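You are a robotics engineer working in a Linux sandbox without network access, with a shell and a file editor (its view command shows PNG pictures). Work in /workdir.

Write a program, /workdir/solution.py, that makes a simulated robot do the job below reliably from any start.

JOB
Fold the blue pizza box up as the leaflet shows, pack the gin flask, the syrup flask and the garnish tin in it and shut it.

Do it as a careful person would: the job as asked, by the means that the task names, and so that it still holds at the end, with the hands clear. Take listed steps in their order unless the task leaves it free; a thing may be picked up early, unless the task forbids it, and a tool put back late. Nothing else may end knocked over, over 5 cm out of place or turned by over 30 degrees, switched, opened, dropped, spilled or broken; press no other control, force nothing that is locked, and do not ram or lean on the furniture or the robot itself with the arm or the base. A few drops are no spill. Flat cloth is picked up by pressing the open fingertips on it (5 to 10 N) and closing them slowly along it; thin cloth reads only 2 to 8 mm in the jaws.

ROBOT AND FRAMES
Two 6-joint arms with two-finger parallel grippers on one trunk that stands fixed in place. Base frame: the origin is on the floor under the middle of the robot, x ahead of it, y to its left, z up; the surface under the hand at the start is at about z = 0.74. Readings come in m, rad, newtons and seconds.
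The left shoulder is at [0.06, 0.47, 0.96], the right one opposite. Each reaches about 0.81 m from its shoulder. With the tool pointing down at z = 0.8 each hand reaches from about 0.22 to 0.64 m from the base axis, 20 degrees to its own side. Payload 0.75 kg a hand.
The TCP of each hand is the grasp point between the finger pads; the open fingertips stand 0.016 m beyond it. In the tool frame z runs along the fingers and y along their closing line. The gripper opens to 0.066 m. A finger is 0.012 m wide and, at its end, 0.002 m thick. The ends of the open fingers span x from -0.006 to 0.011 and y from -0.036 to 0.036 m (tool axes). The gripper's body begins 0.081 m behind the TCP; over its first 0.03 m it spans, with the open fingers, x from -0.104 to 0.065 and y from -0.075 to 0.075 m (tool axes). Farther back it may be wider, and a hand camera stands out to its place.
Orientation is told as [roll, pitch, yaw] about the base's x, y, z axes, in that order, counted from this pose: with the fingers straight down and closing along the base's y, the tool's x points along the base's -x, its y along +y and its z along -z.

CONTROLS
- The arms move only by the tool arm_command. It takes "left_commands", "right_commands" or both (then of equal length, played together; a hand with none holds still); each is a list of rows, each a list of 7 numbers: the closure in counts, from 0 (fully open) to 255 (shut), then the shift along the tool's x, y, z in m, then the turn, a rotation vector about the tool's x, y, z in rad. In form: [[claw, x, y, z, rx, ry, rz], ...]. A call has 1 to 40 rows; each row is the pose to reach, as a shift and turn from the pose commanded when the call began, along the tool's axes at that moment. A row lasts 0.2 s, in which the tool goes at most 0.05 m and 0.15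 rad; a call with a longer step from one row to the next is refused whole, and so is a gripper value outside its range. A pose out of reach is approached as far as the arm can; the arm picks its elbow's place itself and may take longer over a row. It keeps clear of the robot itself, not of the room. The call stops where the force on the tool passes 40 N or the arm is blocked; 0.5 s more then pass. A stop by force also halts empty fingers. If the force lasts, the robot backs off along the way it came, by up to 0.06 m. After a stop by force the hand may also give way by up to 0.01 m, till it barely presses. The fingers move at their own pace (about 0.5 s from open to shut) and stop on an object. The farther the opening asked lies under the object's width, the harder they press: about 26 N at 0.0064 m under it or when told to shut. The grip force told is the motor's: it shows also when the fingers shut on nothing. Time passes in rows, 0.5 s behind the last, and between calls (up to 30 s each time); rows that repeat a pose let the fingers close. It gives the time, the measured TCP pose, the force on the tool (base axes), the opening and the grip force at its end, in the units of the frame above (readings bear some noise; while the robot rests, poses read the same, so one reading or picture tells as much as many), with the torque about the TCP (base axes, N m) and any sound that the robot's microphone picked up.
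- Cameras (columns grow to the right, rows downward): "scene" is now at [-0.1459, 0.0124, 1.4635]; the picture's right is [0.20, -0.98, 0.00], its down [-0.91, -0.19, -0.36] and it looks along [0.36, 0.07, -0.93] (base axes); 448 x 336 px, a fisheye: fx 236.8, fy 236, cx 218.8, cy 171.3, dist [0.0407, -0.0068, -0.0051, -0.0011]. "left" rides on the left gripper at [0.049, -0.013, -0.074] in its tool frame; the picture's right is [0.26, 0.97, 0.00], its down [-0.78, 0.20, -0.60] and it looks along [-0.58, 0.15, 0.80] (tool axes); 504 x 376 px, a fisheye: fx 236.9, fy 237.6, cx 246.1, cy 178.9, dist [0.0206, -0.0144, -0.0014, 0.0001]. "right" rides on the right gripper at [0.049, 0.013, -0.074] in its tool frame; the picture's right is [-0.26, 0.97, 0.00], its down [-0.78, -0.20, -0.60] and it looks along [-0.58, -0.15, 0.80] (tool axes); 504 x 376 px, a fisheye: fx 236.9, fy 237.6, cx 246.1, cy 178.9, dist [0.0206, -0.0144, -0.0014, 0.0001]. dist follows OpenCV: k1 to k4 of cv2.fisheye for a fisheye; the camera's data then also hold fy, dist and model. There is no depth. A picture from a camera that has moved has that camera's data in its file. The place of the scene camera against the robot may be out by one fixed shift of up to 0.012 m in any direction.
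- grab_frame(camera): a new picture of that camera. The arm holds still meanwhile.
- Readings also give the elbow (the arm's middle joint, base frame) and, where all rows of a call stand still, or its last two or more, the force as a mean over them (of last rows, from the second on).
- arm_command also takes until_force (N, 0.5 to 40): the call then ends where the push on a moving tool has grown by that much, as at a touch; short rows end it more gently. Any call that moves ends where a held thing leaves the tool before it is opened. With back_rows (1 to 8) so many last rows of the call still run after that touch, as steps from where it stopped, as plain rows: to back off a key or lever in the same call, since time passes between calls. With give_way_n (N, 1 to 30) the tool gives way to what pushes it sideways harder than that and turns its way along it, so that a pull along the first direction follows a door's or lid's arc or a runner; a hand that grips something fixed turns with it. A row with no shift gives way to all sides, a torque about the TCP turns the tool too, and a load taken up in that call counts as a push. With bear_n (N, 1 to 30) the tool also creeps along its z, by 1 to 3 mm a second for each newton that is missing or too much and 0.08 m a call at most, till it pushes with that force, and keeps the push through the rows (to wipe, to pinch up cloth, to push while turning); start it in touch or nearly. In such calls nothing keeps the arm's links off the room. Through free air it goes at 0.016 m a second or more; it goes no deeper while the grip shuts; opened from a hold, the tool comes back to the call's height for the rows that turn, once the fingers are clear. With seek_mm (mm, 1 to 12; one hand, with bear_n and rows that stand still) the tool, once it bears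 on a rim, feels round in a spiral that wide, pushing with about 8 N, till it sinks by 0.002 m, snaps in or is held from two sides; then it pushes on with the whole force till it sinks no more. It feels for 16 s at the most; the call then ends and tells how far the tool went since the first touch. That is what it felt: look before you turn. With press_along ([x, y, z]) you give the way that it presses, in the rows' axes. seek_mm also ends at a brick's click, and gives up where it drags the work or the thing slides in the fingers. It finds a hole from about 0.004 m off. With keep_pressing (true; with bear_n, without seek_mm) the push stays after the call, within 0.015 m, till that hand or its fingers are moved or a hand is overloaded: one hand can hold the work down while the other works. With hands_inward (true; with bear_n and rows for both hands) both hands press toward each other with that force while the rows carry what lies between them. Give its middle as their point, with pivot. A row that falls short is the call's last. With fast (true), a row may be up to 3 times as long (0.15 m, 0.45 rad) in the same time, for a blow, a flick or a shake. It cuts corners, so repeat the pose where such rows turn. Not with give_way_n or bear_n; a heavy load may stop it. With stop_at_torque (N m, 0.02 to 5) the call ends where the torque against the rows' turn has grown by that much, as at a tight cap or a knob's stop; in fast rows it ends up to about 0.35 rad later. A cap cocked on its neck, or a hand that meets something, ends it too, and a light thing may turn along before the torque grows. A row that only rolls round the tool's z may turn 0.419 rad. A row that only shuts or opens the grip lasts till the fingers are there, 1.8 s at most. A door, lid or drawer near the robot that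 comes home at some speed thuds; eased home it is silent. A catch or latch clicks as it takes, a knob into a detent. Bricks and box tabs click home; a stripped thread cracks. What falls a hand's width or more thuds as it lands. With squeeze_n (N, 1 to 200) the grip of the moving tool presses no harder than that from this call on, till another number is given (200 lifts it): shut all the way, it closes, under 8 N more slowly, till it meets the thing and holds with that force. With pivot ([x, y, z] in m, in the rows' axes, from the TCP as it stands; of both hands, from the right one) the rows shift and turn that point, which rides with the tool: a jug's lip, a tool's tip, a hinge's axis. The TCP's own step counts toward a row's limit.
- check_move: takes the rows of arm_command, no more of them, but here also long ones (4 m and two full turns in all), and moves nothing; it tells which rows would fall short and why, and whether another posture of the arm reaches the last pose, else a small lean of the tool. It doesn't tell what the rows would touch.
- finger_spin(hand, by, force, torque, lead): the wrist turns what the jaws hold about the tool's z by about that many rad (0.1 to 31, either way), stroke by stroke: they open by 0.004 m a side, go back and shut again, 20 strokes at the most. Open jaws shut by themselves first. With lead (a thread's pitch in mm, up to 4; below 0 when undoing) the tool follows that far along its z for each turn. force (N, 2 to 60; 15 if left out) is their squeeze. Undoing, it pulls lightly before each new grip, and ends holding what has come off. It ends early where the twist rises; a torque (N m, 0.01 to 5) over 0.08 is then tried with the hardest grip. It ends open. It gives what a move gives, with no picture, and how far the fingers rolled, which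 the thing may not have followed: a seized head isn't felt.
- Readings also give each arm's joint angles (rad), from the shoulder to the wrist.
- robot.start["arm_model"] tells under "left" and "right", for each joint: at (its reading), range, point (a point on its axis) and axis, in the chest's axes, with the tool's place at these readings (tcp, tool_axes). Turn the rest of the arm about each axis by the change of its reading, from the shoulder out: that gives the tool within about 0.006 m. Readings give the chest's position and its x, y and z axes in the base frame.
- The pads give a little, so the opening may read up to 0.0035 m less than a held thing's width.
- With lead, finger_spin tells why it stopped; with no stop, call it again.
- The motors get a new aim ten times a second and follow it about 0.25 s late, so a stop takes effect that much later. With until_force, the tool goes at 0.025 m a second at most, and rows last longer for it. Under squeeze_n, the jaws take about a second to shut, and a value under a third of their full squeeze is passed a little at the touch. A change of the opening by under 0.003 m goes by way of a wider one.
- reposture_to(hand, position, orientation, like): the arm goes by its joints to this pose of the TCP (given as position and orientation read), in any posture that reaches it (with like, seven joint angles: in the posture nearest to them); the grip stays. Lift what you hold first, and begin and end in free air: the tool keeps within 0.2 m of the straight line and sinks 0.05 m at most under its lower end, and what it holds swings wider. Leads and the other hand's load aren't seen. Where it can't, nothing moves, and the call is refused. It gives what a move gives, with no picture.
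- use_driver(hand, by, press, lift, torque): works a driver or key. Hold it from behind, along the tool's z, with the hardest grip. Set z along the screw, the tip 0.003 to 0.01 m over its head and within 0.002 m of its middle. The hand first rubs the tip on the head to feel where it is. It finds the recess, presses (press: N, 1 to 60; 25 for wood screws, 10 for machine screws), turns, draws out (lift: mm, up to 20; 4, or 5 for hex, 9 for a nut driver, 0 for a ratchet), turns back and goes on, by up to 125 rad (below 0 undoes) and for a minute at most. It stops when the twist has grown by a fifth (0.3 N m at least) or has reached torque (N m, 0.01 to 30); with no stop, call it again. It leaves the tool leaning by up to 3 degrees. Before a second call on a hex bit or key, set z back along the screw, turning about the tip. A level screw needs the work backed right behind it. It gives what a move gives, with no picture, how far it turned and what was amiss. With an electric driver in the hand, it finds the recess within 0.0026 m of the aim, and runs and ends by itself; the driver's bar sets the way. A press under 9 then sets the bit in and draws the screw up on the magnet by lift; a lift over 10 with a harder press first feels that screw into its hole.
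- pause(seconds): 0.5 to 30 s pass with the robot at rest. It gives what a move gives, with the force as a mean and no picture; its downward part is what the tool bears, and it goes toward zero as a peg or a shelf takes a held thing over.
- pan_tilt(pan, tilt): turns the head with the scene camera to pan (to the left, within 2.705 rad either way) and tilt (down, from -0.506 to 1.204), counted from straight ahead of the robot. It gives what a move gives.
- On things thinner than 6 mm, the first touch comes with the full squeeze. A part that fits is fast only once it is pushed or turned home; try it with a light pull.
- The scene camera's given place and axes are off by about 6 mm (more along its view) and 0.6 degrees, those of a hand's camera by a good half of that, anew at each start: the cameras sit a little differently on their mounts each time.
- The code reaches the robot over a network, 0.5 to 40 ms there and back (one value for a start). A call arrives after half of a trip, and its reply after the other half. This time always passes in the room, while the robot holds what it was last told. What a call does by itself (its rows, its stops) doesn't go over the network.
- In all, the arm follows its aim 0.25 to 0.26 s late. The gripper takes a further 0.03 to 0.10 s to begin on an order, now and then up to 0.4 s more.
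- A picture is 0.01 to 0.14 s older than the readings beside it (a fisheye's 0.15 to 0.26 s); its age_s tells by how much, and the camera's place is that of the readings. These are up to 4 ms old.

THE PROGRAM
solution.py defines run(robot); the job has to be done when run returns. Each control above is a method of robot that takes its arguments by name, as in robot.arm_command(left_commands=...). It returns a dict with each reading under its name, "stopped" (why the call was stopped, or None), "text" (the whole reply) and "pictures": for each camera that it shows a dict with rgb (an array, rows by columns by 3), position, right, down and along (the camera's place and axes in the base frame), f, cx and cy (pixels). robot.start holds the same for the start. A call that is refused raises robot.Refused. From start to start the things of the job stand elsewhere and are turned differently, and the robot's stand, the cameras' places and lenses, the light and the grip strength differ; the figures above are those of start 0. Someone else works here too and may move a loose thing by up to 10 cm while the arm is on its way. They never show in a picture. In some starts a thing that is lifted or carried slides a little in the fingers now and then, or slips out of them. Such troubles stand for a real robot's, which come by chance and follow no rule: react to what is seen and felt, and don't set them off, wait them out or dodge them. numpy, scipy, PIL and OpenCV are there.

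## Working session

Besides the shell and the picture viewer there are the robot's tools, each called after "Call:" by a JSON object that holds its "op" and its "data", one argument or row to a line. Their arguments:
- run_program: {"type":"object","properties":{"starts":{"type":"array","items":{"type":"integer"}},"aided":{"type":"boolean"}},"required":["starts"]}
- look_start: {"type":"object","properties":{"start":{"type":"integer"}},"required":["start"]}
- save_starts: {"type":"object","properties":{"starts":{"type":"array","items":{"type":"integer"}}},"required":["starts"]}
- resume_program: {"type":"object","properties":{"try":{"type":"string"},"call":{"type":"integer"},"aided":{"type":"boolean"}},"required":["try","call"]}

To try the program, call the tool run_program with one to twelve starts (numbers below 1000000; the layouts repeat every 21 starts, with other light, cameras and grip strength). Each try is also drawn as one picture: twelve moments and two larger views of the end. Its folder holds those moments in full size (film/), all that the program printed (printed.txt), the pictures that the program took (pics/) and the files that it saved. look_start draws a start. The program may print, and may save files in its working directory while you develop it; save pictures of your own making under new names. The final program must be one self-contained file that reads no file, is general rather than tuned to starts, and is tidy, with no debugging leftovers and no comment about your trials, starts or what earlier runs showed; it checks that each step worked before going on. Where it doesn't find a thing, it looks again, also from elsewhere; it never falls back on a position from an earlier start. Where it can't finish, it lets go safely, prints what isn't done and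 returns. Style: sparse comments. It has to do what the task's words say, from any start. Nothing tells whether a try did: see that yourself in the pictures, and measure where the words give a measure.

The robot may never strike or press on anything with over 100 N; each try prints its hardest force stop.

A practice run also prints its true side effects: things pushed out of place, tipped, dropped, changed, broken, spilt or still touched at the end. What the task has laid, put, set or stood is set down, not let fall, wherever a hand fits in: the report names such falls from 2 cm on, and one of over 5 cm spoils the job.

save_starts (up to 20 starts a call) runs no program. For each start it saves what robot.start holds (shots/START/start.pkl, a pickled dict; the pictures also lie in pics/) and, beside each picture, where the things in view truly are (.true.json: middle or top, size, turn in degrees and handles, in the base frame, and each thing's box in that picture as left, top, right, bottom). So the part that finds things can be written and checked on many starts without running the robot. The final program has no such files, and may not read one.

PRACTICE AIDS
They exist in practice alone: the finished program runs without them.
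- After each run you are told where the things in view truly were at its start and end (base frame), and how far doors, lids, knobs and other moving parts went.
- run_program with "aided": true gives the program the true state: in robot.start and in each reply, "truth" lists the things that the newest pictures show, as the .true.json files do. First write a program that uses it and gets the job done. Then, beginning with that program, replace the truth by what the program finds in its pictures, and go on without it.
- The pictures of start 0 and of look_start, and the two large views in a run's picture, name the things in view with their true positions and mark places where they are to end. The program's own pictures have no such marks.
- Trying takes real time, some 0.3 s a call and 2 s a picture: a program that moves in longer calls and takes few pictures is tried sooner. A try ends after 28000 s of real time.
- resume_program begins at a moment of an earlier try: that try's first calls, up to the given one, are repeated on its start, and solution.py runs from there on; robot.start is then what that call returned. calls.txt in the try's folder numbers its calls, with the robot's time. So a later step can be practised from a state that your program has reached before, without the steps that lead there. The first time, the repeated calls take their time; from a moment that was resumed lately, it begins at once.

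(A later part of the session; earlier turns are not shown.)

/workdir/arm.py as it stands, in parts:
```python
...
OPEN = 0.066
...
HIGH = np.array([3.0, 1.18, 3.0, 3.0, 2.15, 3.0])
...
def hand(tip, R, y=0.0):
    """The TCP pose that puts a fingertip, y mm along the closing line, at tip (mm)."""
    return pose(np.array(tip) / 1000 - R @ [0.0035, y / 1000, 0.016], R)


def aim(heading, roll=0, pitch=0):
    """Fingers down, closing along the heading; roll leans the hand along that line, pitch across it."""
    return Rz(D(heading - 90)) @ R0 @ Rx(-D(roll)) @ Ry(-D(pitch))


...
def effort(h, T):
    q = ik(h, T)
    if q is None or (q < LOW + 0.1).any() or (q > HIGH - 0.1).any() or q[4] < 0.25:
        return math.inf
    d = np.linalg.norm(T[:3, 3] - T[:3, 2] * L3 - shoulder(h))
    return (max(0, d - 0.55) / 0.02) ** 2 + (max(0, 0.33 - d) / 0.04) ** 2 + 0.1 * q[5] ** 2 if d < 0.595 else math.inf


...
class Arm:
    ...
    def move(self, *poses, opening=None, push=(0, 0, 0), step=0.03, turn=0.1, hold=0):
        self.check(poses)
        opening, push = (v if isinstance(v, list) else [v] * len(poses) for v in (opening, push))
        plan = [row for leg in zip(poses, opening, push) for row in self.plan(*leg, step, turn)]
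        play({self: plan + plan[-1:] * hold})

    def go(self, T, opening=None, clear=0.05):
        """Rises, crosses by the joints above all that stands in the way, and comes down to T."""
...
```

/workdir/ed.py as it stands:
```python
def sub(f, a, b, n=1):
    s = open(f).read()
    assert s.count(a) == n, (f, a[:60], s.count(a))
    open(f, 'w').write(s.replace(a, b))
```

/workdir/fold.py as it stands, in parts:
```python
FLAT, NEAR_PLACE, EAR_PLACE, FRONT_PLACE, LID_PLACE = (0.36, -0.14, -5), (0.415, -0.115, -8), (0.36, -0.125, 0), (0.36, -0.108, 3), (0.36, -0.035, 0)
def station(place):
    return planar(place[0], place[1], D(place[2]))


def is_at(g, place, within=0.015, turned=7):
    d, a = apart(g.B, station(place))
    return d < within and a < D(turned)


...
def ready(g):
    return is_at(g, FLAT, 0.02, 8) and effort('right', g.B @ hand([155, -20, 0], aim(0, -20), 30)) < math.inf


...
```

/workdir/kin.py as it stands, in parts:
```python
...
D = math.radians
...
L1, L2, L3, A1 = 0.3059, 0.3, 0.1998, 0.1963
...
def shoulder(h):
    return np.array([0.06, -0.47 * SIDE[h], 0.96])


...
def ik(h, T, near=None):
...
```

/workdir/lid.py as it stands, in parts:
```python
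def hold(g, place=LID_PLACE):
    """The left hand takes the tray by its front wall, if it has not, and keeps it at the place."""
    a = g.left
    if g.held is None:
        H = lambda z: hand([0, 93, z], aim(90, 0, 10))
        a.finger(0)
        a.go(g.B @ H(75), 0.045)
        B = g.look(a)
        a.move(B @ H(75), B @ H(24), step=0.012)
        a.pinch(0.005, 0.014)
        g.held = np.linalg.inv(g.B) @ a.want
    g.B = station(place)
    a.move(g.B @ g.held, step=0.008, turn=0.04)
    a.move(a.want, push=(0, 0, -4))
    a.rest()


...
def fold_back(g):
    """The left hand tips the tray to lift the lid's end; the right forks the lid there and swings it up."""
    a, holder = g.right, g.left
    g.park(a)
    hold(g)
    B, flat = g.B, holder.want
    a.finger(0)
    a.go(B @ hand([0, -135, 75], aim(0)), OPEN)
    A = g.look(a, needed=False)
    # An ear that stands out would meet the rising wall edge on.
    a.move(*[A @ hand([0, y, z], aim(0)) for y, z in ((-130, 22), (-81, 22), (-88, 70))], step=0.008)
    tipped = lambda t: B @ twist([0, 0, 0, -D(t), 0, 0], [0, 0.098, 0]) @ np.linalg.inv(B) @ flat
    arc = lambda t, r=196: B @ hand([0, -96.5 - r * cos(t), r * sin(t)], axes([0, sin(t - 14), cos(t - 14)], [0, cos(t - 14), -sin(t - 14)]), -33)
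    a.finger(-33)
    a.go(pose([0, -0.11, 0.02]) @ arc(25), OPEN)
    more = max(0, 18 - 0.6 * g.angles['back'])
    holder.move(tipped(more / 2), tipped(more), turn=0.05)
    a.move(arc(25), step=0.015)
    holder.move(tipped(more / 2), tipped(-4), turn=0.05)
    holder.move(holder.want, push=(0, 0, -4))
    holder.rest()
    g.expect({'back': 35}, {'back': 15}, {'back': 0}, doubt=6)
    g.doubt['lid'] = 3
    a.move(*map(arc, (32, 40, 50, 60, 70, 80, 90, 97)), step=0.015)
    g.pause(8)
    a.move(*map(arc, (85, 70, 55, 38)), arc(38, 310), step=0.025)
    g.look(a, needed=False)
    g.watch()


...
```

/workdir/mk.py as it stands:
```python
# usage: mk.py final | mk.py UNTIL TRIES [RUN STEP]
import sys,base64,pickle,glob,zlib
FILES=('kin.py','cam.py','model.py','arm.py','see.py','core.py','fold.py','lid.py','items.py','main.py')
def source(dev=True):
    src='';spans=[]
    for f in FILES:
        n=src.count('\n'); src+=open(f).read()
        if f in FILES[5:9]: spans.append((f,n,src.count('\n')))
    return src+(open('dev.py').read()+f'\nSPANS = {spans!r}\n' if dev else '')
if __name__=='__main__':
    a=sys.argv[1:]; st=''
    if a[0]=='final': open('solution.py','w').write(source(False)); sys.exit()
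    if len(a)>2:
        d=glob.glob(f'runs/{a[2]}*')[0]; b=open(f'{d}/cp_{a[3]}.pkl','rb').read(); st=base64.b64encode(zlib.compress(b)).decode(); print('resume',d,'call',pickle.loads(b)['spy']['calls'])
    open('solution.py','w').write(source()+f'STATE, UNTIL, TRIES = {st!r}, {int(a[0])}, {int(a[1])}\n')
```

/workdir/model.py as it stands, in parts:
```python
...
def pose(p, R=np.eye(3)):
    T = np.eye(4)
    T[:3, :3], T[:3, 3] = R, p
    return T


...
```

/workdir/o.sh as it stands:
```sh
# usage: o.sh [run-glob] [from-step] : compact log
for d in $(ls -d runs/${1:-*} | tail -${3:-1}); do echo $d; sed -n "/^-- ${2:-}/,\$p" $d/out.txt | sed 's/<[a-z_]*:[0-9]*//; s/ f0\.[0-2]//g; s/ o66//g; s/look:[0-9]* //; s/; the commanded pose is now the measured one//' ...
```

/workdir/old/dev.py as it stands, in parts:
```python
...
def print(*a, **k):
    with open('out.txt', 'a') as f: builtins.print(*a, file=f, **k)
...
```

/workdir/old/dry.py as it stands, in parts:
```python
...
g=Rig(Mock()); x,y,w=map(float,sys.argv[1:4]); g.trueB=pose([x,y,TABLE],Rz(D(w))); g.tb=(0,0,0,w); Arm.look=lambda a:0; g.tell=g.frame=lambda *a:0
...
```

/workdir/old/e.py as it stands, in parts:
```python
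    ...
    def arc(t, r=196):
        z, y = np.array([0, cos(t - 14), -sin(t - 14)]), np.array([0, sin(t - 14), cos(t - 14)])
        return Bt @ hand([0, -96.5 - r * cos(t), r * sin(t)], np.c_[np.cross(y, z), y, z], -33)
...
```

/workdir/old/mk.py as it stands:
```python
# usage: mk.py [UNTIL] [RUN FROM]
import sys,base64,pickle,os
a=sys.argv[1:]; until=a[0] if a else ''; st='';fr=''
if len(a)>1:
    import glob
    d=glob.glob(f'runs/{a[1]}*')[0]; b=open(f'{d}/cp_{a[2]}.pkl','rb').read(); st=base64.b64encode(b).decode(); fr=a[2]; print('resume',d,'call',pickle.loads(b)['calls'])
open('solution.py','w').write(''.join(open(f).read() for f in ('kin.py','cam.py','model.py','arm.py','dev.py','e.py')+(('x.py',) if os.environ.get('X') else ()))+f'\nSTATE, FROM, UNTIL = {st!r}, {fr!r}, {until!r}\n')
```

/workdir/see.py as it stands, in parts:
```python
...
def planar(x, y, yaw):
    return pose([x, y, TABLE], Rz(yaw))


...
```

```bash
cd /workdir && cat > t.py <<'EOF'
from mk import source
exec(source(False))
for x,y,yaw in [(360,-140,-5),(360,-142,-3),(363,-136,-3),(367,-134,-3),(357,-140,-4)]:
    B=planar(x/1000,y/1000,D(yaw))
    T=B @ hand([155, -20, 0], aim(0, -20), 30)
    print(x,y,yaw,round(np.linalg.norm(T[:3,3]-T[:3,2]*L3-shoulder('right'))*1000),np.round(ik('right',T),2),effort('right',T), L3)
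EOF
python3 t.py; sed -n 1,60p kin.py; sh o.sh 077_start2 9 | cut -c1-200 | head -90
```

```text
360 -140 -5 576 [0.53 1.07 0.83 0.2  1.53 2.15] 2.1131708364061597 0.1998
360 -142 -3 579 [0.53 1.09 0.79 0.19 1.55 2.12] inf 0.1998
363 -136 -3 585 [0.54 1.13 0.72 0.19 1.59 2.14] inf 0.1998
367 -134 -3 589 [0.54 1.15 0.66 0.19 1.62 2.14] inf 0.1998
357 -140 -4 575 [0.53 1.07 0.83 0.2  1.53 2.14] 2.076853350791316 0.1998
import contextlib
import itertools
import math
import re
import numpy as np
from scipy.spatial.transform import Rotation as Rot

D = math.radians
R0 = np.diag([-1.0, 1.0, -1.0])
SIDE = {'left': -1.0, 'right': 1.0}
L1, L2, L3, A1 = 0.3059, 0.3, 0.1998, 0.1963


def Rx(a):
    c, s = math.cos(a), math.sin(a)
    return np.array([[1, 0, 0], [0, c, -s], [0, s, c]])


def Ry(a):
    c, s = math.cos(a), math.sin(a)
    return np.array([[c, 0, s], [0, 1, 0], [-s, 0, c]])


def Rz(a):
    c, s = math.cos(a), math.sin(a)
    return np.array([[c, -s, 0], [s, c, 0], [0, 0, 1]])


def rpy2R(o):
    return Rz(o[2]) @ Ry(o[1]) @ Rx(o[0]) @ R0


def logR(R):
    return Rot.from_matrix(R).as_rotvec()


def expR(v):
    return Rot.from_rotvec(v).as_matrix()


def shoulder(h):
    return np.array([0.06, -0.47 * SIDE[h], 0.96])


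def fk(h, q, jac=False):
    s = SIDE[h]
    S = shoulder(h)
    Ra = Rz(s * q[0])
    E = S + Ra @ Ry(q[1] + A1) @ [0, 0, L1]
    Rf = Ra @ Ry(q[1] + q[2])
    W = E + Rf[:, 2] * L2
    Rg = Rf @ Rz(s * q[3])
    R = Rg @ Ry(q[4]) @ Rz(s * q[5])
    p = W + R[:, 2] * L3
    if not jac:
        return pose(p, R)
    ax = [np.array([0, 0, s]), Ra[:, 1], Ra[:, 1], s * Rf[:, 2], Rg[:, 1], s * R[:, 2]]
    pt = [S, S, E, W, W, W]
    return R, np.array([np.r_[np.cross(a, p - o), a] for a, o in zip(ax, pt)]).T

runs/077_start2
-- 9 fold up the back wall: call 391 t 719
#392 hold:9 l[0 103 73] o45 F[14 -28 -3]
   see #394 94/95 odd1 local[-7 9 -2] world[2 10] 4 
#395 hold:11 l[-4 100 26] o45
#396 hold:12 l[-3 99 26] o8 f32.4
#397 hold:15 l[-5 100 26] o8 f31.7 box=355,-46,-6,0
#398 hold:16 l[-5 100 26] o8 f32.3
#399 hold:17 l[-6 100 26] o8 f32.0
#400 fold_back:40 r[18 -121 77]
   see #402 133/135 odd20 local[0 3 -1] world[0 6] 3 
#403 fold_back:43 r[-1 -80 71] e+-=92 e--=92
#404 fold_back:47 r[53 -367 105]
#405 fold_back:49 l[-1 103 28] o8 f32.3 lid=-3.5 box=349,-41,-7,17
#406 fold_back:50 r[64 -276 83] f0.8 back=91 lid=-138 box=350,-30,-9,31
#407 fold_back:51 l[-6 99 27] o9 f32.3 back=44 lid=-52 flap=1.1 box=356,-47,-6,1
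#408 fold_back:52 l[-6 100 25] o9 f32.2
#409 fold_back:53 l[-6 100 25] o9 f32.0
#410 fold_back:56 r[5 -58 194]
#412 fold_back:58 r[43 -321 195]
   see #414 125/137 odd7 local[4 13 -2] world[-3 11] 1 top:80(86) back:2(43) lid:0(-52)
   see #415 watch:96 171/218 odd5 local[4 10 0] world[4 11] 2 top:81(86) back:1(43) lid:-3(-52)
#417 hold:15 l[-5 100 25] o8 f31.8 back=42
#418 hold:16 l[-5 100 25] o8 f32.2
#419 hold:17 l[-5 100 25] o8 f32.2
#420 fold_back:40 r[17 -118 77]
   see #422 151/176 odd27 local[-1 6 6] world[-1 8] 3 back:-1(43) lid:-7(-52)
#423 fold_back:43 r[-3 -77 76] back=37 lid=-45
#424 fold_back:47 r[51 -366 104]
#425 fold_back:49 l[-1 103 26] o8 f31.6 back=29 lid=-72 box=349,-41,-7,18
#426 fold_back:50 r[51 -262 85]
#427 fold_back:51 l[-6 100 27] o9 f32.0 back=44 lid=-52 box=356,-48,-6,1
#428 fold_back:52 l[-7 99 24] o9 f31.8
#429 fold_back:53 l[-7 99 25] o9 f31.7
#430 fold_back:56 r[6 -57 192]
#432 fold_back:58 r[43 -323 198]
   see #434 122/133 odd9 local[-2 10 -1] world[-3 10] 0 top:80(86) back:10(43) lid:-8(-52)
   see #435 watch:96 169/223 odd4 local[3 10 0] world[3 10] 1 top:80(86) back:9(43) lid:-12(-52)
#437 hold:15 l[-5 100 25] o8 f32.3 box=353,-45,-6,0
#438 hold:16 l[-4 100 25] o8 f32.1
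#439 hold:17 l[-5 100 25] o8 f32.6
#440 fold_back:40 r[16 -118 76]
   see #442 166/185 odd28 local[1 6 6] world[1 8] 3 front:95(90) top:80(86) back:6(43) lid:-17(-52)
#443 fold_back:43 r[-3 -78 74] back=40 lid=-48
#444 fold_back:47 r[51 -367 104]
#445 fold_back:49 l[-2 103 26] o8 f31.8 back=32 lid=-67 box=349,-42,-7,14
#446 fold_back:50 r[49 -261 83]
#447 fold_back:51 l[-6 99 27] o9 f31.9 back=44 lid=-52 box=355,-46,-6,1
#448 fold_back:52 l[-6 100 26] o9 f31.7
#449 fold_back:53 l[-5 99 25] o9 f31.9
#450 fold_back:56 r[7 -57 196]
#452 fold_back:58 r[39 -324 199]
   see #454 128/136 odd10 local[3 14 1] world[-2 11] 1 top:79(86) back:11(43) lid:-16(-52)
   see #455 watch:96 173/225 odd1 local[3 11 0] world[3 11] 1 front:95(90) top:80(86) back:13(43) lid:-17(-52)
#457 hold:15 l[-5 100 25] o8 f32.2
#458 hold:16 l[-5 100 25] o8 f32.1
#459 hold:17 l[-5 100 25] o8 f31.9
#460 fold_back:40 r[17 -118 75]
   see #462 170/188 odd26 local[3 6 6] world[1 8] 3 front:95(90) top:80(86) back:10(43) lid:-22(-52)
#463 fold_back:43 r[-1 -77 74] back=38 lid=-46
#464 fold_back:47 r[52 -369 105]
#465 fold_back:49 l[-3 103 26] o8 f31.5 back=34 lid=-65 box=350,-43,-7,11
#466 fold_back:50 r[48 -260 85]
#467 fold_back:51 l[-5 99 27] o8 f32.4 back=44 lid=-52 box=356,-46,-5,1
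#468 fold_back:52 l[-5 100 24] o9 f32.0
#469 fold_back:53 l[-5 100 25] o9 f31.7
#470 fold_back:56 r[6 -58 197]
#472 fold_back:58 r[38 -324 197]
   see #474 120/125 odd7 local[2 9 0] world[0 9] 1 front:96(90) top:79(86) back:18(43) lid:-22(-52)
   see #475 watch:96 168/220 odd1 local[4 11 0] world[4 11] 1 top:80(86) inner:99(94) back:19(43) lid:-24(-52)
GAVE UP fold up the back wall tries
END s+=90 front=90 top=86 back=43 s-=90 e++=90 inner=94 e+-=92 e-+=90 e--=92 lid=-52 w-=1 w+=0 flap=1
```

```bash
cd /workdir && for d in runs/07[2-7]_start*; do if grep -q "^-- 9 " $d/out.txt; then echo -n "${d:5} "; awk '/^-- 9 /{p=1} /^-- 10 /{p=0} p' $d/out.txt | grep -E "fold_back:(4[6-9]|5[01]) " | head -4 | sed -E 's/^#[0-9]+ fold_back:[0-9]+//; s/ o[0-9]+ f[0-9.]+//; s/!stopped in row ([0-9]+).*held.*/!H/' | tr '\n' '|' | cut -c1-250; echo; fi; done 2>/dev/null; ls runs/077_start2/film; python3 pv.py 077_start2 1.2 2 402 414 415n 415
```

```text
072_start12  l[2 85 20] inner=99 top=82 lid=12 box=361,-27,0,1| l[2 85 17]| l[3 84 17]| r[10 -84 212] box=358,-27,-1,1|

072_start17  l[4 98 31] lid=15 s+=90 s-=90 flap=-1.3 box=362,-44,1,1| l[4 99 28]| l[4 98 29]| r[2 -62 213] lid=24|

072_start3  l[-6 90 25] lid=12 box=360,-39,-1,2| l[-4 90 22] inner=99| l[-5 90 21]| r[4 -70 197]|

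073_start14  l[-6 96 16] top=83 lid=20 flap=-1.3 box=358,-37,-2,1| l[-6 96 14]| l[-6 95 13]| r[8 -76 213] lid=98 flap=0.3|

073_start18  l[0 95 24] lid=15 box=358,-39,0,0| l[0 96 20]| l[-1 96 20]| r[11 -72 213] lid=87|

073_start3  l[-1 91 32] top=85 inner=96 flap=-1.3 lid=11 box=359,-44,-1,1| l[-2 91 29]| l[-2 91 29]| r[8 -66 213]|

073_start8  l[-1 89 26] top=86 lid=14 box=361,-38,-1,2| l[-1 89 22] lid=12| l[-1 89 20]| r[14 -74 213]|

074_start14  r[16 -383 104]| l[-1 97 23] lid=-1.3 box=352,-30,-3,17| r[24 -285 87] back=-1.9 box=354,-27,-3,17| l[-4 95 27] top=82 back=18 lid=12 box=355,-38,-4,2|

074_start18  r[5 -377 106]| l[4 97 24] lid=-1.3 box=353,-36,-1,17| r[17 -274 85] back=-2.4| l[-1 95 25] back=19 lid=12 box=359,-42,-1,1|

074_start8  r[20 -387 108]| l[0 92 22] lid=-1.3 box=354,-26,-3,16| r[25 -281 88] back=-2.5| l[-2 88 25] top=82 inner=98 lid=12 box=358,-33,-2,1|

075_start11  r[19 -378 105]| l[3 100 25] lid=-1.3 box=355,-34,-2,18| r[13 -276 86] back=-2.4| l[6 99 29] inner=98 top=83 back=18 lid=12 box=356,-43,-1,0|

075_start15  r[29 -376 104]| l[-2 100 22] box=356,-30,-3,17| r[25 -285 84] back=-2.0 box=358,-27,-3,17| l[0 102 24] back=20 top=81 inner=99 lid=12 flap=-1.1 box=355,-42,-3,1|

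076_start1  r[-12 -385 101]| l[2 97 25] box=363,-26,3,18| r[-19 -281 82] back=-2.5| l[2 97 24] back=14 lid=11 flap=1.1 box=362,-37,3,1|

076_start5  r[-4 -387 106]| l[4 91 23] lid=-1.2 box=357,-25,1,17| r[-3 -286 84] back=-2.2| l[4 90 23] back=15 top=82 lid=12 box=359,-34,1,1|

077_start2  r[53 -367 105]| l[-1 103 28] lid=-3.5 box=349,-41,-7,17| r[64 -276 83] back=91 lid=-138 box=350,-30,-9,31| l[-6 99 27] back=44 lid=-52 flap=1.1 box=356,-47,-6,1|

077_start4  r[24 -374 105]| l[3 97 29] lid=-1.3 box=356,-35,-2,18| r[13 -276 86] back=-2.3| l[3 94 30] back=17 lid=11 flap=1.3 box=355,-43,-3,0|

00_0s.png
01_29s.png
02_78s.png
03_116s.png
04_181s.png
05_283s.png
06_455s.png
07_533s.png
08_663s.png
09_773s.png
10_871s.png
11_920s.png
```

View /workdir/v/a.png

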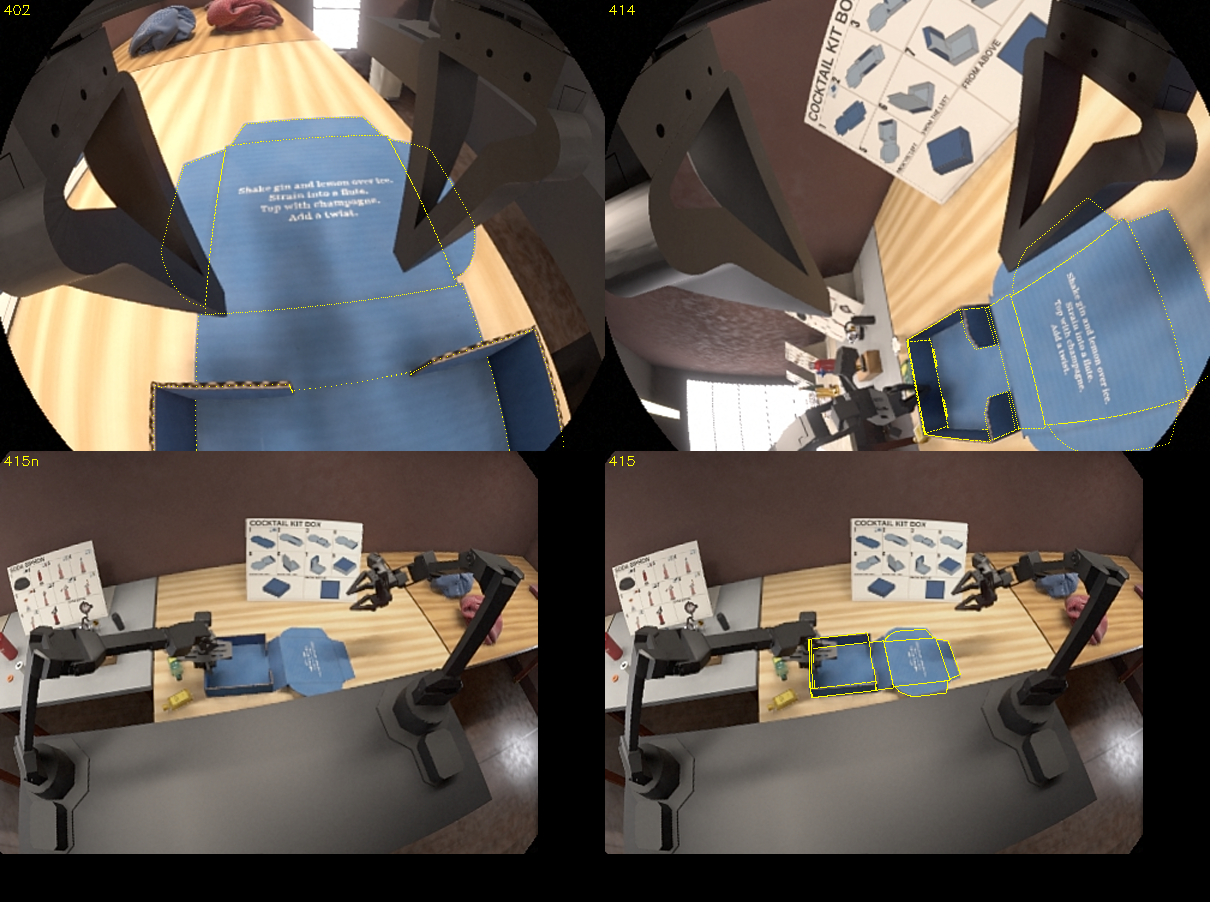

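```bash
cd /workdir && python3 - <<'EOF'
from ed import sub
sub('fold.py', """    return is_at(g, FLAT, 0.02, 8) and effort('right', g.B @ hand([155, -20, 0], aim(0, -20), 30)) < math.inf
""", """    q = ik('right', g.B @ hand([155, -20, 0], aim(0, -20), 30))
    return is_at(g, FLAT, 0.02, 8) and q is not None and q[1] < HIGH[1]
""")
sub('lid.py', """        g.held = np.linalg.inv(g.B) @ a.want
    g.B = station(place)
    a.move(g.B @ g.held, step=0.008, turn=0.04)
""", """        g.held = a.want
    g.B, g.held = station(place), station(place) @ np.linalg.inv(g.B) @ g.held
    a.move(g.held, step=0.008, turn=0.04)
""")
sub('lid.py', "arc = lambda t, r=196: B @ hand(", "arc = lambda t, r=208: A @ hand(")
sub('lid.py', "a.go(pose([0, -0.11, 0.02]) @ arc(25), OPEN)", "a.go(pose([0, -0.125, 0.018]) @ arc(25), OPEN)")
EOF
grep -n "\.held" *.py | grep -v "^solution\|^e069"; python3 dry.py 2 6 7 9 2>&1 | tail -9; python3 mk.py 99 4
```

```text
core.py:18:        self.B = self.table = self.held = self.view = None
core.py:115:        self.held = None
lid.py:6:    if g.held is None:
lid.py:13:        g.held = a.want
lid.py:14:    g.B, g.held = station(place), station(place) @ np.linalg.inv(g.B) @ g.held
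lid.py:15:    a.move(g.held, step=0.008, turn=0.04)
lid.py:21:    if g.held is not None:
lid.py:24:        g.held = None
2
   t 927 calls 382 cpu 4 {'fold_ears:240 wrist': np.float64(2.9)}
6
   t 921 calls 380 cpu 4 {'fold_ears:240 wrist': np.float64(2.9)}
7
   t 909 calls 369 cpu 3 {'fold_ears:240 wrist': np.float64(2.9)}
9
   t 916 calls 379 cpu 4 {'fold_ears:240 wrist': np.float64(2.9)}
```

Call:
{"op": "run_program", "data": {
  "starts": [2,6,7,9],
  "aided": true
}}

```text
start 2: the program ran to its end; ended at 1138 s after 631 calls; force stops 4, the hardest at 40 N; side effects: none; picture: runs/078_start2/film.png
truly, at the start (base frame, m): blue pizza box middle [0.329, -0.241, 0.741], turned 172.0 degrees; gin flask middle [0.393, 0.144, 0.751], turned 102.0 degrees; blue pizza box inside top [0.329, -0.242, 0.743], turned 172.0 degrees; syrup flask middle [0.372, 0.036, 0.751], turned 99.0 degrees; garnish tin middle [0.528, 0.018, 0.752], turned -57.0 degrees; blue pizza box left side middle [0.445, -0.257, 0.741], turned to 0.0 degrees (shut 90.0, open 0.0); blue pizza box front wall middle [0.346, -0.12, 0.741], turned to -0.0 degrees (shut 90.0, open 0.0); blue pizza box wall top middle [0.35, -0.091, 0.741], turned to -0.0 degrees (shut 90.0, open 0.0); blue pizza box back wall middle [0.312, -0.362, 0.741], turned to -0.0 degrees (shut 90.0, open 0.0); blue pizza box right side middle [0.213, -0.224, 0.741], turned to 0.0 degrees (shut 90.0, open 0.0); blue pizza box left front ear middle [0.462, -0.136, 0.741], turned to -0.0 degrees (shut 90.0, open 0.0); blue pizza box inner wall middle [0.354, -0.063, 0.741], turned to 0.0 degrees (shut 90.0, open 0.0); blue pizza box left back ear middle [0.427, -0.378, 0.741], turned to 0.0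 degrees (shut 90.0, open 0.0); blue pizza box right front ear middle [0.23, -0.103, 0.741], turned to -0.0 degrees (shut 90.0, open 0.0); blue pizza box right back ear middle [0.196, -0.345, 0.741], turned to 0.0 degrees (shut 90.0, open 0.0); blue pizza box lid middle [0.295, -0.478, 0.741], turned to 0.0 degrees (shut 90.0, open 0.0)
truly, at the end (base frame, m): blue pizza box middle [0.359, -0.04, 0.741], turned 178.0 degrees; blue pizza box inside top [0.359, -0.042, 0.743], turned 178.0 degrees; blue pizza box wall top middle [0.362, 0.053, 0.793], turned to 82.6 degrees (shut 90.0, open 0.0); riser tube middle [0.49, 0.48, 0.831], turned -90.0 degrees; siphon spout middle [0.492, 0.38, 0.778], turned -90.0 degrees; blue pizza box front wall middle [0.362, 0.056, 0.767], turned to 89.5 degrees (shut 90.0, open 0.0); blue pizza box inner wall middle [0.362, 0.049, 0.768], turned to 96.5 degrees (shut 90.0, open 0.0); soda charger middle [0.49, 0.43, 0.778], turned -90.0 degrees; drying block middle [0.49, 0.43, 0.76], turned -90.0 degrees; blue pizza box back wall middle [0.355, -0.137, 0.767], turned to 90.5 degrees (shut 90.0, open 0.0)
truly, parts that move: blue pizza box left side turns from 90 (shut) to 0 (open) degrees: 0 at the start, 0 to 160.1 on the way, 89.9 at the end; blue pizza box front wall turns from 90 (shut) to 0 (open) degrees: -0 at the start, -2.9 to 90.5 on the way, 89.5 at the end; blue pizza box wall top turns from 90 (shut) to 0 (open) degrees: -0 at the start, -0.2 to 98.1 on the way, 82.6 at the end; blue pizza box back wall turns from 90 (shut) to 0 (open) degrees: -0 at the start, -2.6 to 90.6 on the way, 90.5 at the end; blue pizza box right side turns from 90 (shut) to 0 (open) degrees: 0 at the start, 0 to 157.8 on the way, 91.5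 at the end; blue pizza box left front ear turns from 90 (shut) to 0 (open) degrees: -0 at the start, -75.6 to 144.3 on the way, 89.8 at the end; blue pizza box inner wall turns from 90 (shut) to 0 (open) degrees: 0 at the start, 0 to 111.2 on the way, 96.5 at the end; blue pizza box left back ear turns from 90 (shut) to 0 (open) degrees: 0 at the start, -75.6 to 155.4 on the way, 92.3 at the end

start 6: the program ran to its end; ended at 1025 s after 548 calls; force stops 1, the hardest at 40 N; side effects: none; picture: runs/078_start6/film.png
truly, at the start (base frame, m): blue pizza box middle [0.345, -0.154, 0.741], turned -151.0 degrees; gin flask middle [0.403, 0.104, 0.751], turned 162.0 degrees; blue pizza box inside top [0.346, -0.155, 0.743], turned -151.0 degrees; syrup flask middle [0.566, -0.017, 0.751], turned -108.0 degrees; garnish tin middle [0.49, 0.144, 0.752], turned -61.0 degrees; blue pizza box back wall middle [0.405, -0.26, 0.741], turned to -0.0 degrees (shut 90.0, open 0.0); blue pizza box left back ear middle [0.507, -0.202, 0.741], turned to 0.0 degrees (shut 90.0, open 0.0); blue pizza box left side middle [0.447, -0.096, 0.741], turned to 0.0 degrees (shut 90.0, open 0.0); blue pizza box left front ear middle [0.387, 0.011, 0.741], turned to -0.0 degrees (shut 90.0, open 0.0); blue pizza box right back ear middle [0.303, -0.317, 0.741], turned to 0.0 degrees (shut 90.0, open 0.0); blue pizza box lid middle [0.463, -0.362, 0.741], turned to 0.0 degrees (shut 90.0, open 0.0); blue pizza box right side middle [0.243, -0.211, 0.741], turned to 0.0 degrees (shut 90.0, open 0.0); siphon spout middle [0.492, 0.38, 0.778], turned -90.0 degrees; blue pizza box left lid wing middle [0.558, -0.312, 0.741], turned to 0.0 degrees (shut 90.0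, open 0.0); blue pizza box inner wall middle [0.257, 0.003, 0.741], turned to 0.0 degrees (shut 90.0, open 0.0); blue pizza box right lid wing middle [0.371, -0.418, 0.741], turned to 0.0 degrees (shut 90.0, open 0.0)
truly, at the end (base frame, m): blue pizza box middle [0.361, -0.039, 0.741], turned 178.0 degrees; blue pizza box inside top [0.361, -0.04, 0.743], turned 178.0 degrees; blue pizza box wall top middle [0.364, 0.055, 0.793], turned to 81.0 degrees (shut 90.0, open 0.0); riser tube middle [0.49, 0.48, 0.831], turned -90.0 degrees; siphon spout middle [0.492, 0.38, 0.778], turned -90.0 degrees; blue pizza box front wall middle [0.365, 0.058, 0.767], turned to 89.5 degrees (shut 90.0, open 0.0); blue pizza box inner wall middle [0.364, 0.051, 0.768], turned to 98.1 degrees (shut 90.0, open 0.0); soda charger middle [0.49, 0.43, 0.778], turned -90.0 degrees; blue pizza box back wall middle [0.358, -0.135, 0.767], turned to 90.5 degrees (shut 90.0, open 0.0); drying block middle [0.49, 0.43, 0.76], turned -90.0 degrees
truly, parts that move: blue pizza box back wall turns from 90 (shut) to 0 (open) degrees: -0 at the start, -2.7 to 90.5 on the way, 90.5 at the end; blue pizza box left back ear turns from 90 (shut) to 0 (open) degrees: 0 at the start, -73.4 to 155 on the way, 92.1 at the end; blue pizza box left side turns from 90 (shut) to 0 (open) degrees: 0 at the start, 0 to 159.5 on the way, 89.9 at the end; blue pizza box left front ear turns from 90 (shut) to 0 (open) degrees: -0 at the start, -73.5 to 144.6 on the way, 89.6 at the end; blue pizza box right back ear turns from 90 (shut) to 0 (open) degrees: 0 at the start, -69.9 to 155.3 on the way, 90.8 at the end; blue pizza box lid turns from 90 (shut) to 0 (open) degrees: 0 at the start, -5.2 to 91.7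 on the way, 91.7 at the end; blue pizza box right side turns from 90 (shut) to 0 (open) degrees: 0 at the start, 0 to 158.4 on the way, 90.7 at the end; blue pizza box left lid wing turns from 90 (shut) to 0 (open) degrees: 0 at the start, 0 to 118.5 on the way, 88 at the end

start 7: the program ran to its end; ended at 1119 s after 612 calls; force stops 0; side effects: none; picture: runs/078_start7/film.png
truly, at the start (base frame, m): blue pizza box middle [0.445, -0.097, 0.741], turned -167.0 degrees; gin flask middle [0.304, 0.135, 0.751], turned 140.0 degrees; blue pizza box inside top [0.445, -0.099, 0.743], turned -167.0 degrees; syrup flask middle [0.336, 0.238, 0.751], turned 76.0 degrees; garnish tin middle [0.448, 0.203, 0.752], turned 19.0 degrees; siphon spout middle [0.492, 0.48, 0.778], turned -90.0 degrees; riser tube middle [0.49, 0.58, 0.831], turned -90.0 degrees; soda charger middle [0.49, 0.53, 0.778], turned -90.0 degrees; charger holder middle [0.62, 0.455, 0.777], turned -90.0 degrees; blue pizza box right front ear middle [0.303, -0.005, 0.741], turned to -0.0 degrees (shut 90.0, open 0.0); drying block middle [0.49, 0.53, 0.76], turned -90.0 degrees; blue pizza box right side middle [0.331, -0.124, 0.741], turned to 0.0 degrees (shut 90.0, open 0.0); blue pizza box inner wall middle [0.404, 0.077, 0.741], turned to 0.0 degrees (shut 90.0, open 0.0); blue pizza box front wall middle [0.417, 0.022, 0.741], turned to -0.0 degrees (shut 90.0, open 0.0); blue pizza box wall top middle [0.411, 0.05, 0.741], turned to -0.0 degrees (shut 90.0, open 0.0); blue pizza box right back ear middle [0.359, -0.243, 0.741], turned to 0.0 degrees (shut 90.0, open 0.0)
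truly, at the end (base frame, m): blue pizza box middle [0.355, -0.036, 0.741], turned -179.0 degrees; blue pizza box inside top [0.355, -0.037, 0.743], turned -179.0 degrees; blue pizza box wall top middle [0.353, 0.058, 0.793], turned to 80.7 degrees (shut 90.0, open 0.0); blue pizza box front wall middle [0.353, 0.061, 0.767], turned to 89.5 degrees (shut 90.0, open 0.0); blue pizza box inner wall middle [0.353, 0.054, 0.768], turned to 98.4 degrees (shut 90.0, open 0.0); siphon spout middle [0.492, 0.48, 0.778], turned -90.0 degrees; blue pizza box back wall middle [0.357, -0.132, 0.767], turned to 90.4 degrees (shut 90.0, open 0.0)
truly, parts that move: blue pizza box right front ear turns from 90 (shut) to 0 (open) degrees: -0 at the start, -69.2 to 144.6 on the way, 89.6 at the end; blue pizza box right side turns from 90 (shut) to 0 (open) degrees: 0 at the start, 0 to 158.2 on the way, 90.5 at the end; blue pizza box inner wall turns from 90 (shut) to 0 (open) degrees: 0 at the start, 0 to 109.7 on the way, 98.4 at the end; blue pizza box front wall turns from 90 (shut) to 0 (open) degrees: -0 at the start, -4 to 90.5 on the way, 89.5 at the end; blue pizza box wall top turns from 90 (shut) to 0 (open) degrees: -0 at the start, -0.2 to 98.7 on the way, 80.7 at the end; blue pizza box right back ear turns from 90 (shut) to 0 (open) degrees: 0 at the start, -69.2 to 155.4 on the way, 92.4 at the end; blue pizza box back wall turns from 90 (shut) to 0 (open) degrees: -0 at the start, -2.6 to 90.6 on the way, 90.4 at the end; blue pizza box left front ear turns from 90 (shut) to 0 (open) degrees: -0 at the start, -75.1 to 143.2 on the way, 89.6 at the end

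start 9: the program ran to its end; ended at 1035 s after 555 calls; force stops 0; side effects: none; picture: runs/078_start9/film.png
truly, at the start (base frame, m): blue pizza box middle [0.389, -0.175, 0.741], turned 158.0 degrees; gin flask middle [0.474, 0.203, 0.751], turned -139.0 degrees; blue pizza box inside top [0.388, -0.177, 0.743], turned 158.0 degrees; syrup flask middle [0.467, 0.075, 0.751], turned 1.0 degrees; garnish tin middle [0.337, 0.147, 0.752], turned 164.0 degrees; blue pizza box right side middle [0.281, -0.131, 0.741], turned to 0.0 degrees (shut 90.0, open 0.0); blue pizza box right front ear middle [0.327, -0.018, 0.741], turned to -0.0 degrees (shut 90.0, open 0.0); blue pizza box front wall middle [0.435, -0.062, 0.741], turned to -0.0 degrees (shut 90.0, open 0.0); blue pizza box inner wall middle [0.457, -0.009, 0.741], turned to 0.0 degrees (shut 90.0, open 0.0); blue pizza box right back ear middle [0.235, -0.244, 0.741], turned to 0.0 degrees (shut 90.0, open 0.0); blue pizza box wall top middle [0.446, -0.035, 0.741], turned to -0.0 degrees (shut 90.0, open 0.0); blue pizza box back wall middle [0.343, -0.288, 0.741], turned to -0.0 degrees (shut 90.0, open 0.0); blue pizza box left side middle [0.498, -0.219, 0.741], turned to 0.0 degrees (shut 90.0, open 0.0); blue pizza box left front ear middle [0.544, -0.106, 0.741], turned to -0.0 degrees (shut 90.0, open 0.0); blue pizza box left back ear middle [0.452, -0.332, 0.741], turned to 0.0 degrees (shut 90.0, open 0.0); siphon spout middle [0.492, 0.43, 0.778], turned -90.0 degrees
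truly, at the end (base frame, m): blue pizza box middle [0.366, -0.033, 0.741], turned -176.0 degrees; blue pizza box inside top [0.366, -0.035, 0.743], turned -176.0 degrees; blue pizza box wall top middle [0.359, 0.06, 0.793], turned to 81.6 degrees (shut 90.0, open 0.0); blue pizza box front wall middle [0.359, 0.063, 0.767], turned to 89.5 degrees (shut 90.0, open 0.0); blue pizza box inner wall middle [0.359, 0.056, 0.768], turned to 97.5 degrees (shut 90.0, open 0.0); siphon spout middle [0.492, 0.43, 0.778], turned -90.0 degrees; riser tube middle [0.49, 0.53, 0.831], turned -90.0 degrees; blue pizza box back wall middle [0.374, -0.13, 0.767], turned to 90.5 degrees (shut 90.0, open 0.0)
truly, parts that move: blue pizza box right side turns from 90 (shut) to 0 (open) degrees: 0 at the start, 0 to 153.3 on the way, 89.9 at the end; blue pizza box right front ear turns from 90 (shut) to 0 (open) degrees: -0 at the start, -53.3 to 145.7 on the way, 89.6 at the end; blue pizza box front wall turns from 90 (shut) to 0 (open) degrees: -0 at the start, -4.6 to 90.5 on the way, 89.5 at the end; blue pizza box inner wall turns from 90 (shut) to 0 (open) degrees: 0 at the start, 0 to 109.8 on the way, 97.5 at the end; blue pizza box right back ear turns from 90 (shut) to 0 (open) degrees: 0 at the start, -53.3 to 155.1 on the way, 92.3 at the end; blue pizza box wall top turns from 90 (shut) to 0 (open) degrees: -0 at the start, -0.2 to 98.7 on the way, 81.6 at the end; blue pizza box back wall turns from 90 (shut) to 0 (open) degrees: -0 at the start, -2.5 to 90.6 on the way, 90.5 at the end; blue pizza box left side turns from 90 (shut) to 0 (open) degrees: 0 at the start, 0 to 159 on the way, 89.9 at the end
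```

```bash
cd /workdir; python3 sm.py 078
```

```text
== 078_start2
  1:360,-149,-9,0 2:95 3:19 
   #193 press:27<fold_side:179 !stopped in row 6 (left hand): the force on the tool passed its limit at 40 N (the readings are from after the 
 4:94/90 5:86/86/90/89 6:16 click2 
   #387 squeeze:294<roll_front:315 !stopped in row 2 (right hand): the force on the tool passed its limit at 40 N (the readings are from after the
   #398 squeeze:294<roll_front:329 !stopped in row 4 (left hand): the force on the tool passed its limit at 40 N (the readings are from after the 
   #399 squeeze:294<roll_front:329 !stopped in row 3 (left hand): the force on the tool passed its limit at 40 N (the readings are from after the 
   #399 FAILED squeeze:294<roll_front:329 stopped in row 3 (left hand): the force on the tool passed its limit at 40 N (the readings are from after the stop);
 7:90/83/98 8: 9:37/-0.6 10:56 11:57 12:73/31 13:95/33/-2.4 14:352,-90,-51,1,15 15:383,-8,-180,0,14 16:320,-4,0,1,14 17:91/50/89/90 18:359,-40,-2,0/92/95 
  -- DONE t 1138 
  END s+=90 front=90 top=83 back=90 s-=92 e++=90 inner=96 e+-=92 e-+=90 e--=91 lid=92 w-=88 w+=88 flap=95
== 078_start6
  1:363,-145,0,0 2:95 3:18 4:94/88 5:86/85/90/91 6:16 
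   #310 squeeze:294<roll_front:326 !stopped in row 2 (right hand): the force on the tool passed its limit at 40 N (the readings are from after the
 click2 7:89/80/99 8: 9:37/-0.6 10:55 11:56 12:78/28 13:96/28/-1.4 14:362,-85,-87,1,15 15:388,-17,-177,1,14 16:322,-23,-178,1,14 17:90/53/88/89 18:362,-38,-2,0/92/95 
  -- DONE t 1025 
  END back=90 e+-=92 s+=90 e++=90 e--=91 lid=92 s-=91 w+=88 inner=98 w-=88 front=90 top=81 flap=96 e-+=90
== 078_start7
  1:359,-140,-2,0 2:95 3:18 4:94/90 5:85/86/90/91 6:16 click2 7:90/80/99 8: 9:38/-0.5 10:56 11:55 12:73/38 13:94/39/-0.3 14:363,-81,-16,1,15 15:396,-10,-179,0,14 16:330,-19,180,0,14 17:90/55/88/89 
   #599 see #601 look:84<shut:232 NO MATCH
   #599 see #601 look:84<shut:232 NO MATCH
 18:355,-36,1,0/92/94 
  -- DONE t 1119 
  END e-+=90 s-=90 inner=98 front=90 top=81 e--=92 back=90 e++=90 s+=90 w-=88 lid=92 flap=94 e+-=92 w+=88
== 078_start9
  1:342,-139,-13,0 2:94 3:18 4:91/89 5:84/87/90/90 6:15 click2 7:90/80/101 8: 9:37/-0.6 10:56 11:53 12:75/30 13:96/38/-1.6 14:359,-76,164,0,15 15:391,-8,-178,1,14 16:327,-12,3,0,14 17:90/56/88/88 18:365,-33,4,0/92/95 
  -- DONE t 1035 
  END s-=90 e-+=90 front=90 inner=98 e--=92 top=82 back=90 s+=90 e++=90 e+-=93 w-=88 lid=92 flap=96 w+=88
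```

View /workdir/runs/078_start9/film.png

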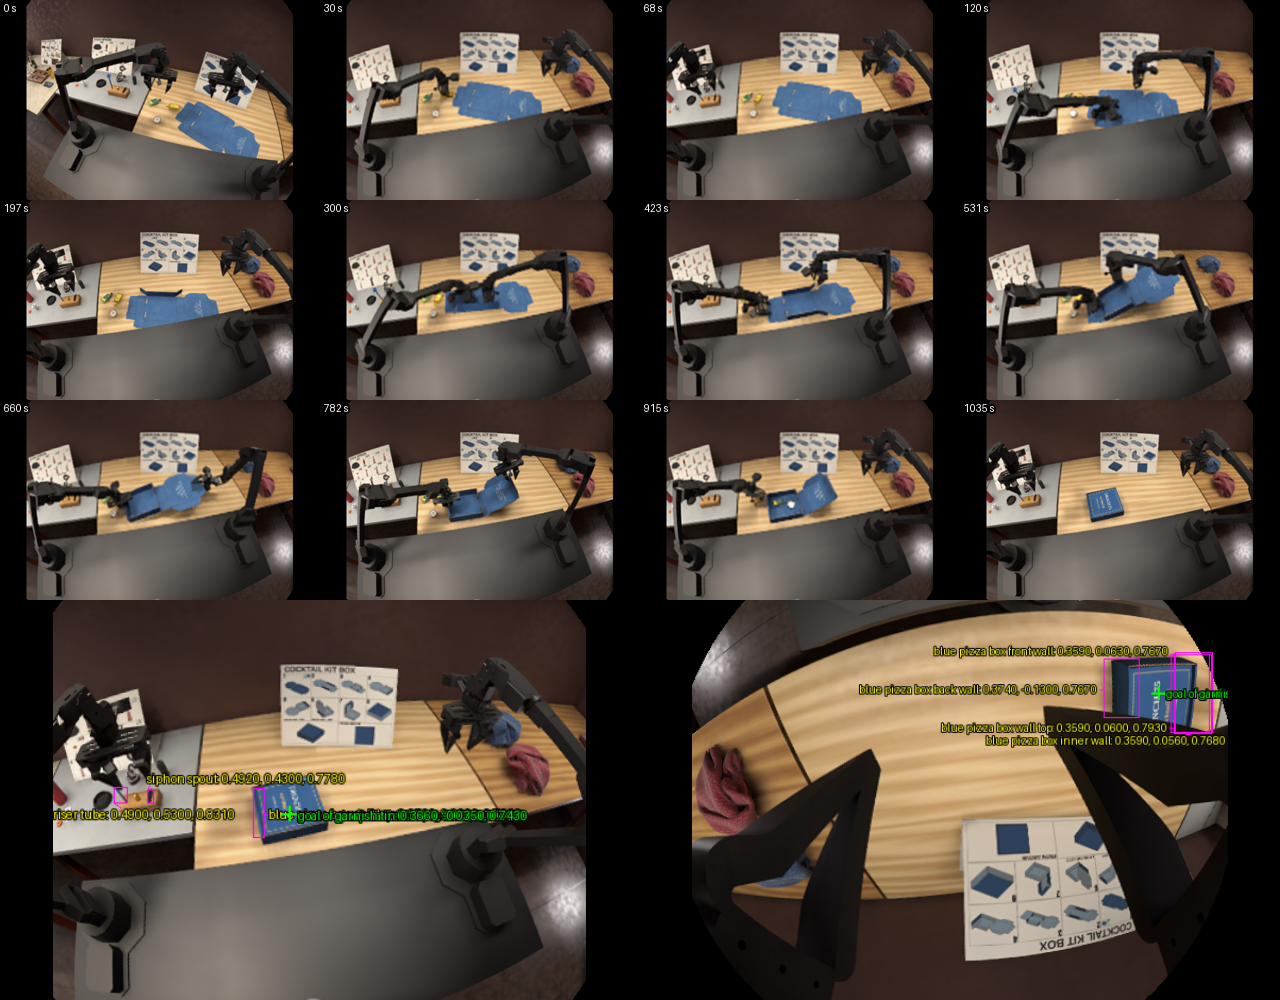

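```bash
cd /workdir && mkdir -p good && cp kin.py cam.py model.py arm.py see.py core.py fold.py lid.py items.py main.py good/
```

```text
(no output)
```

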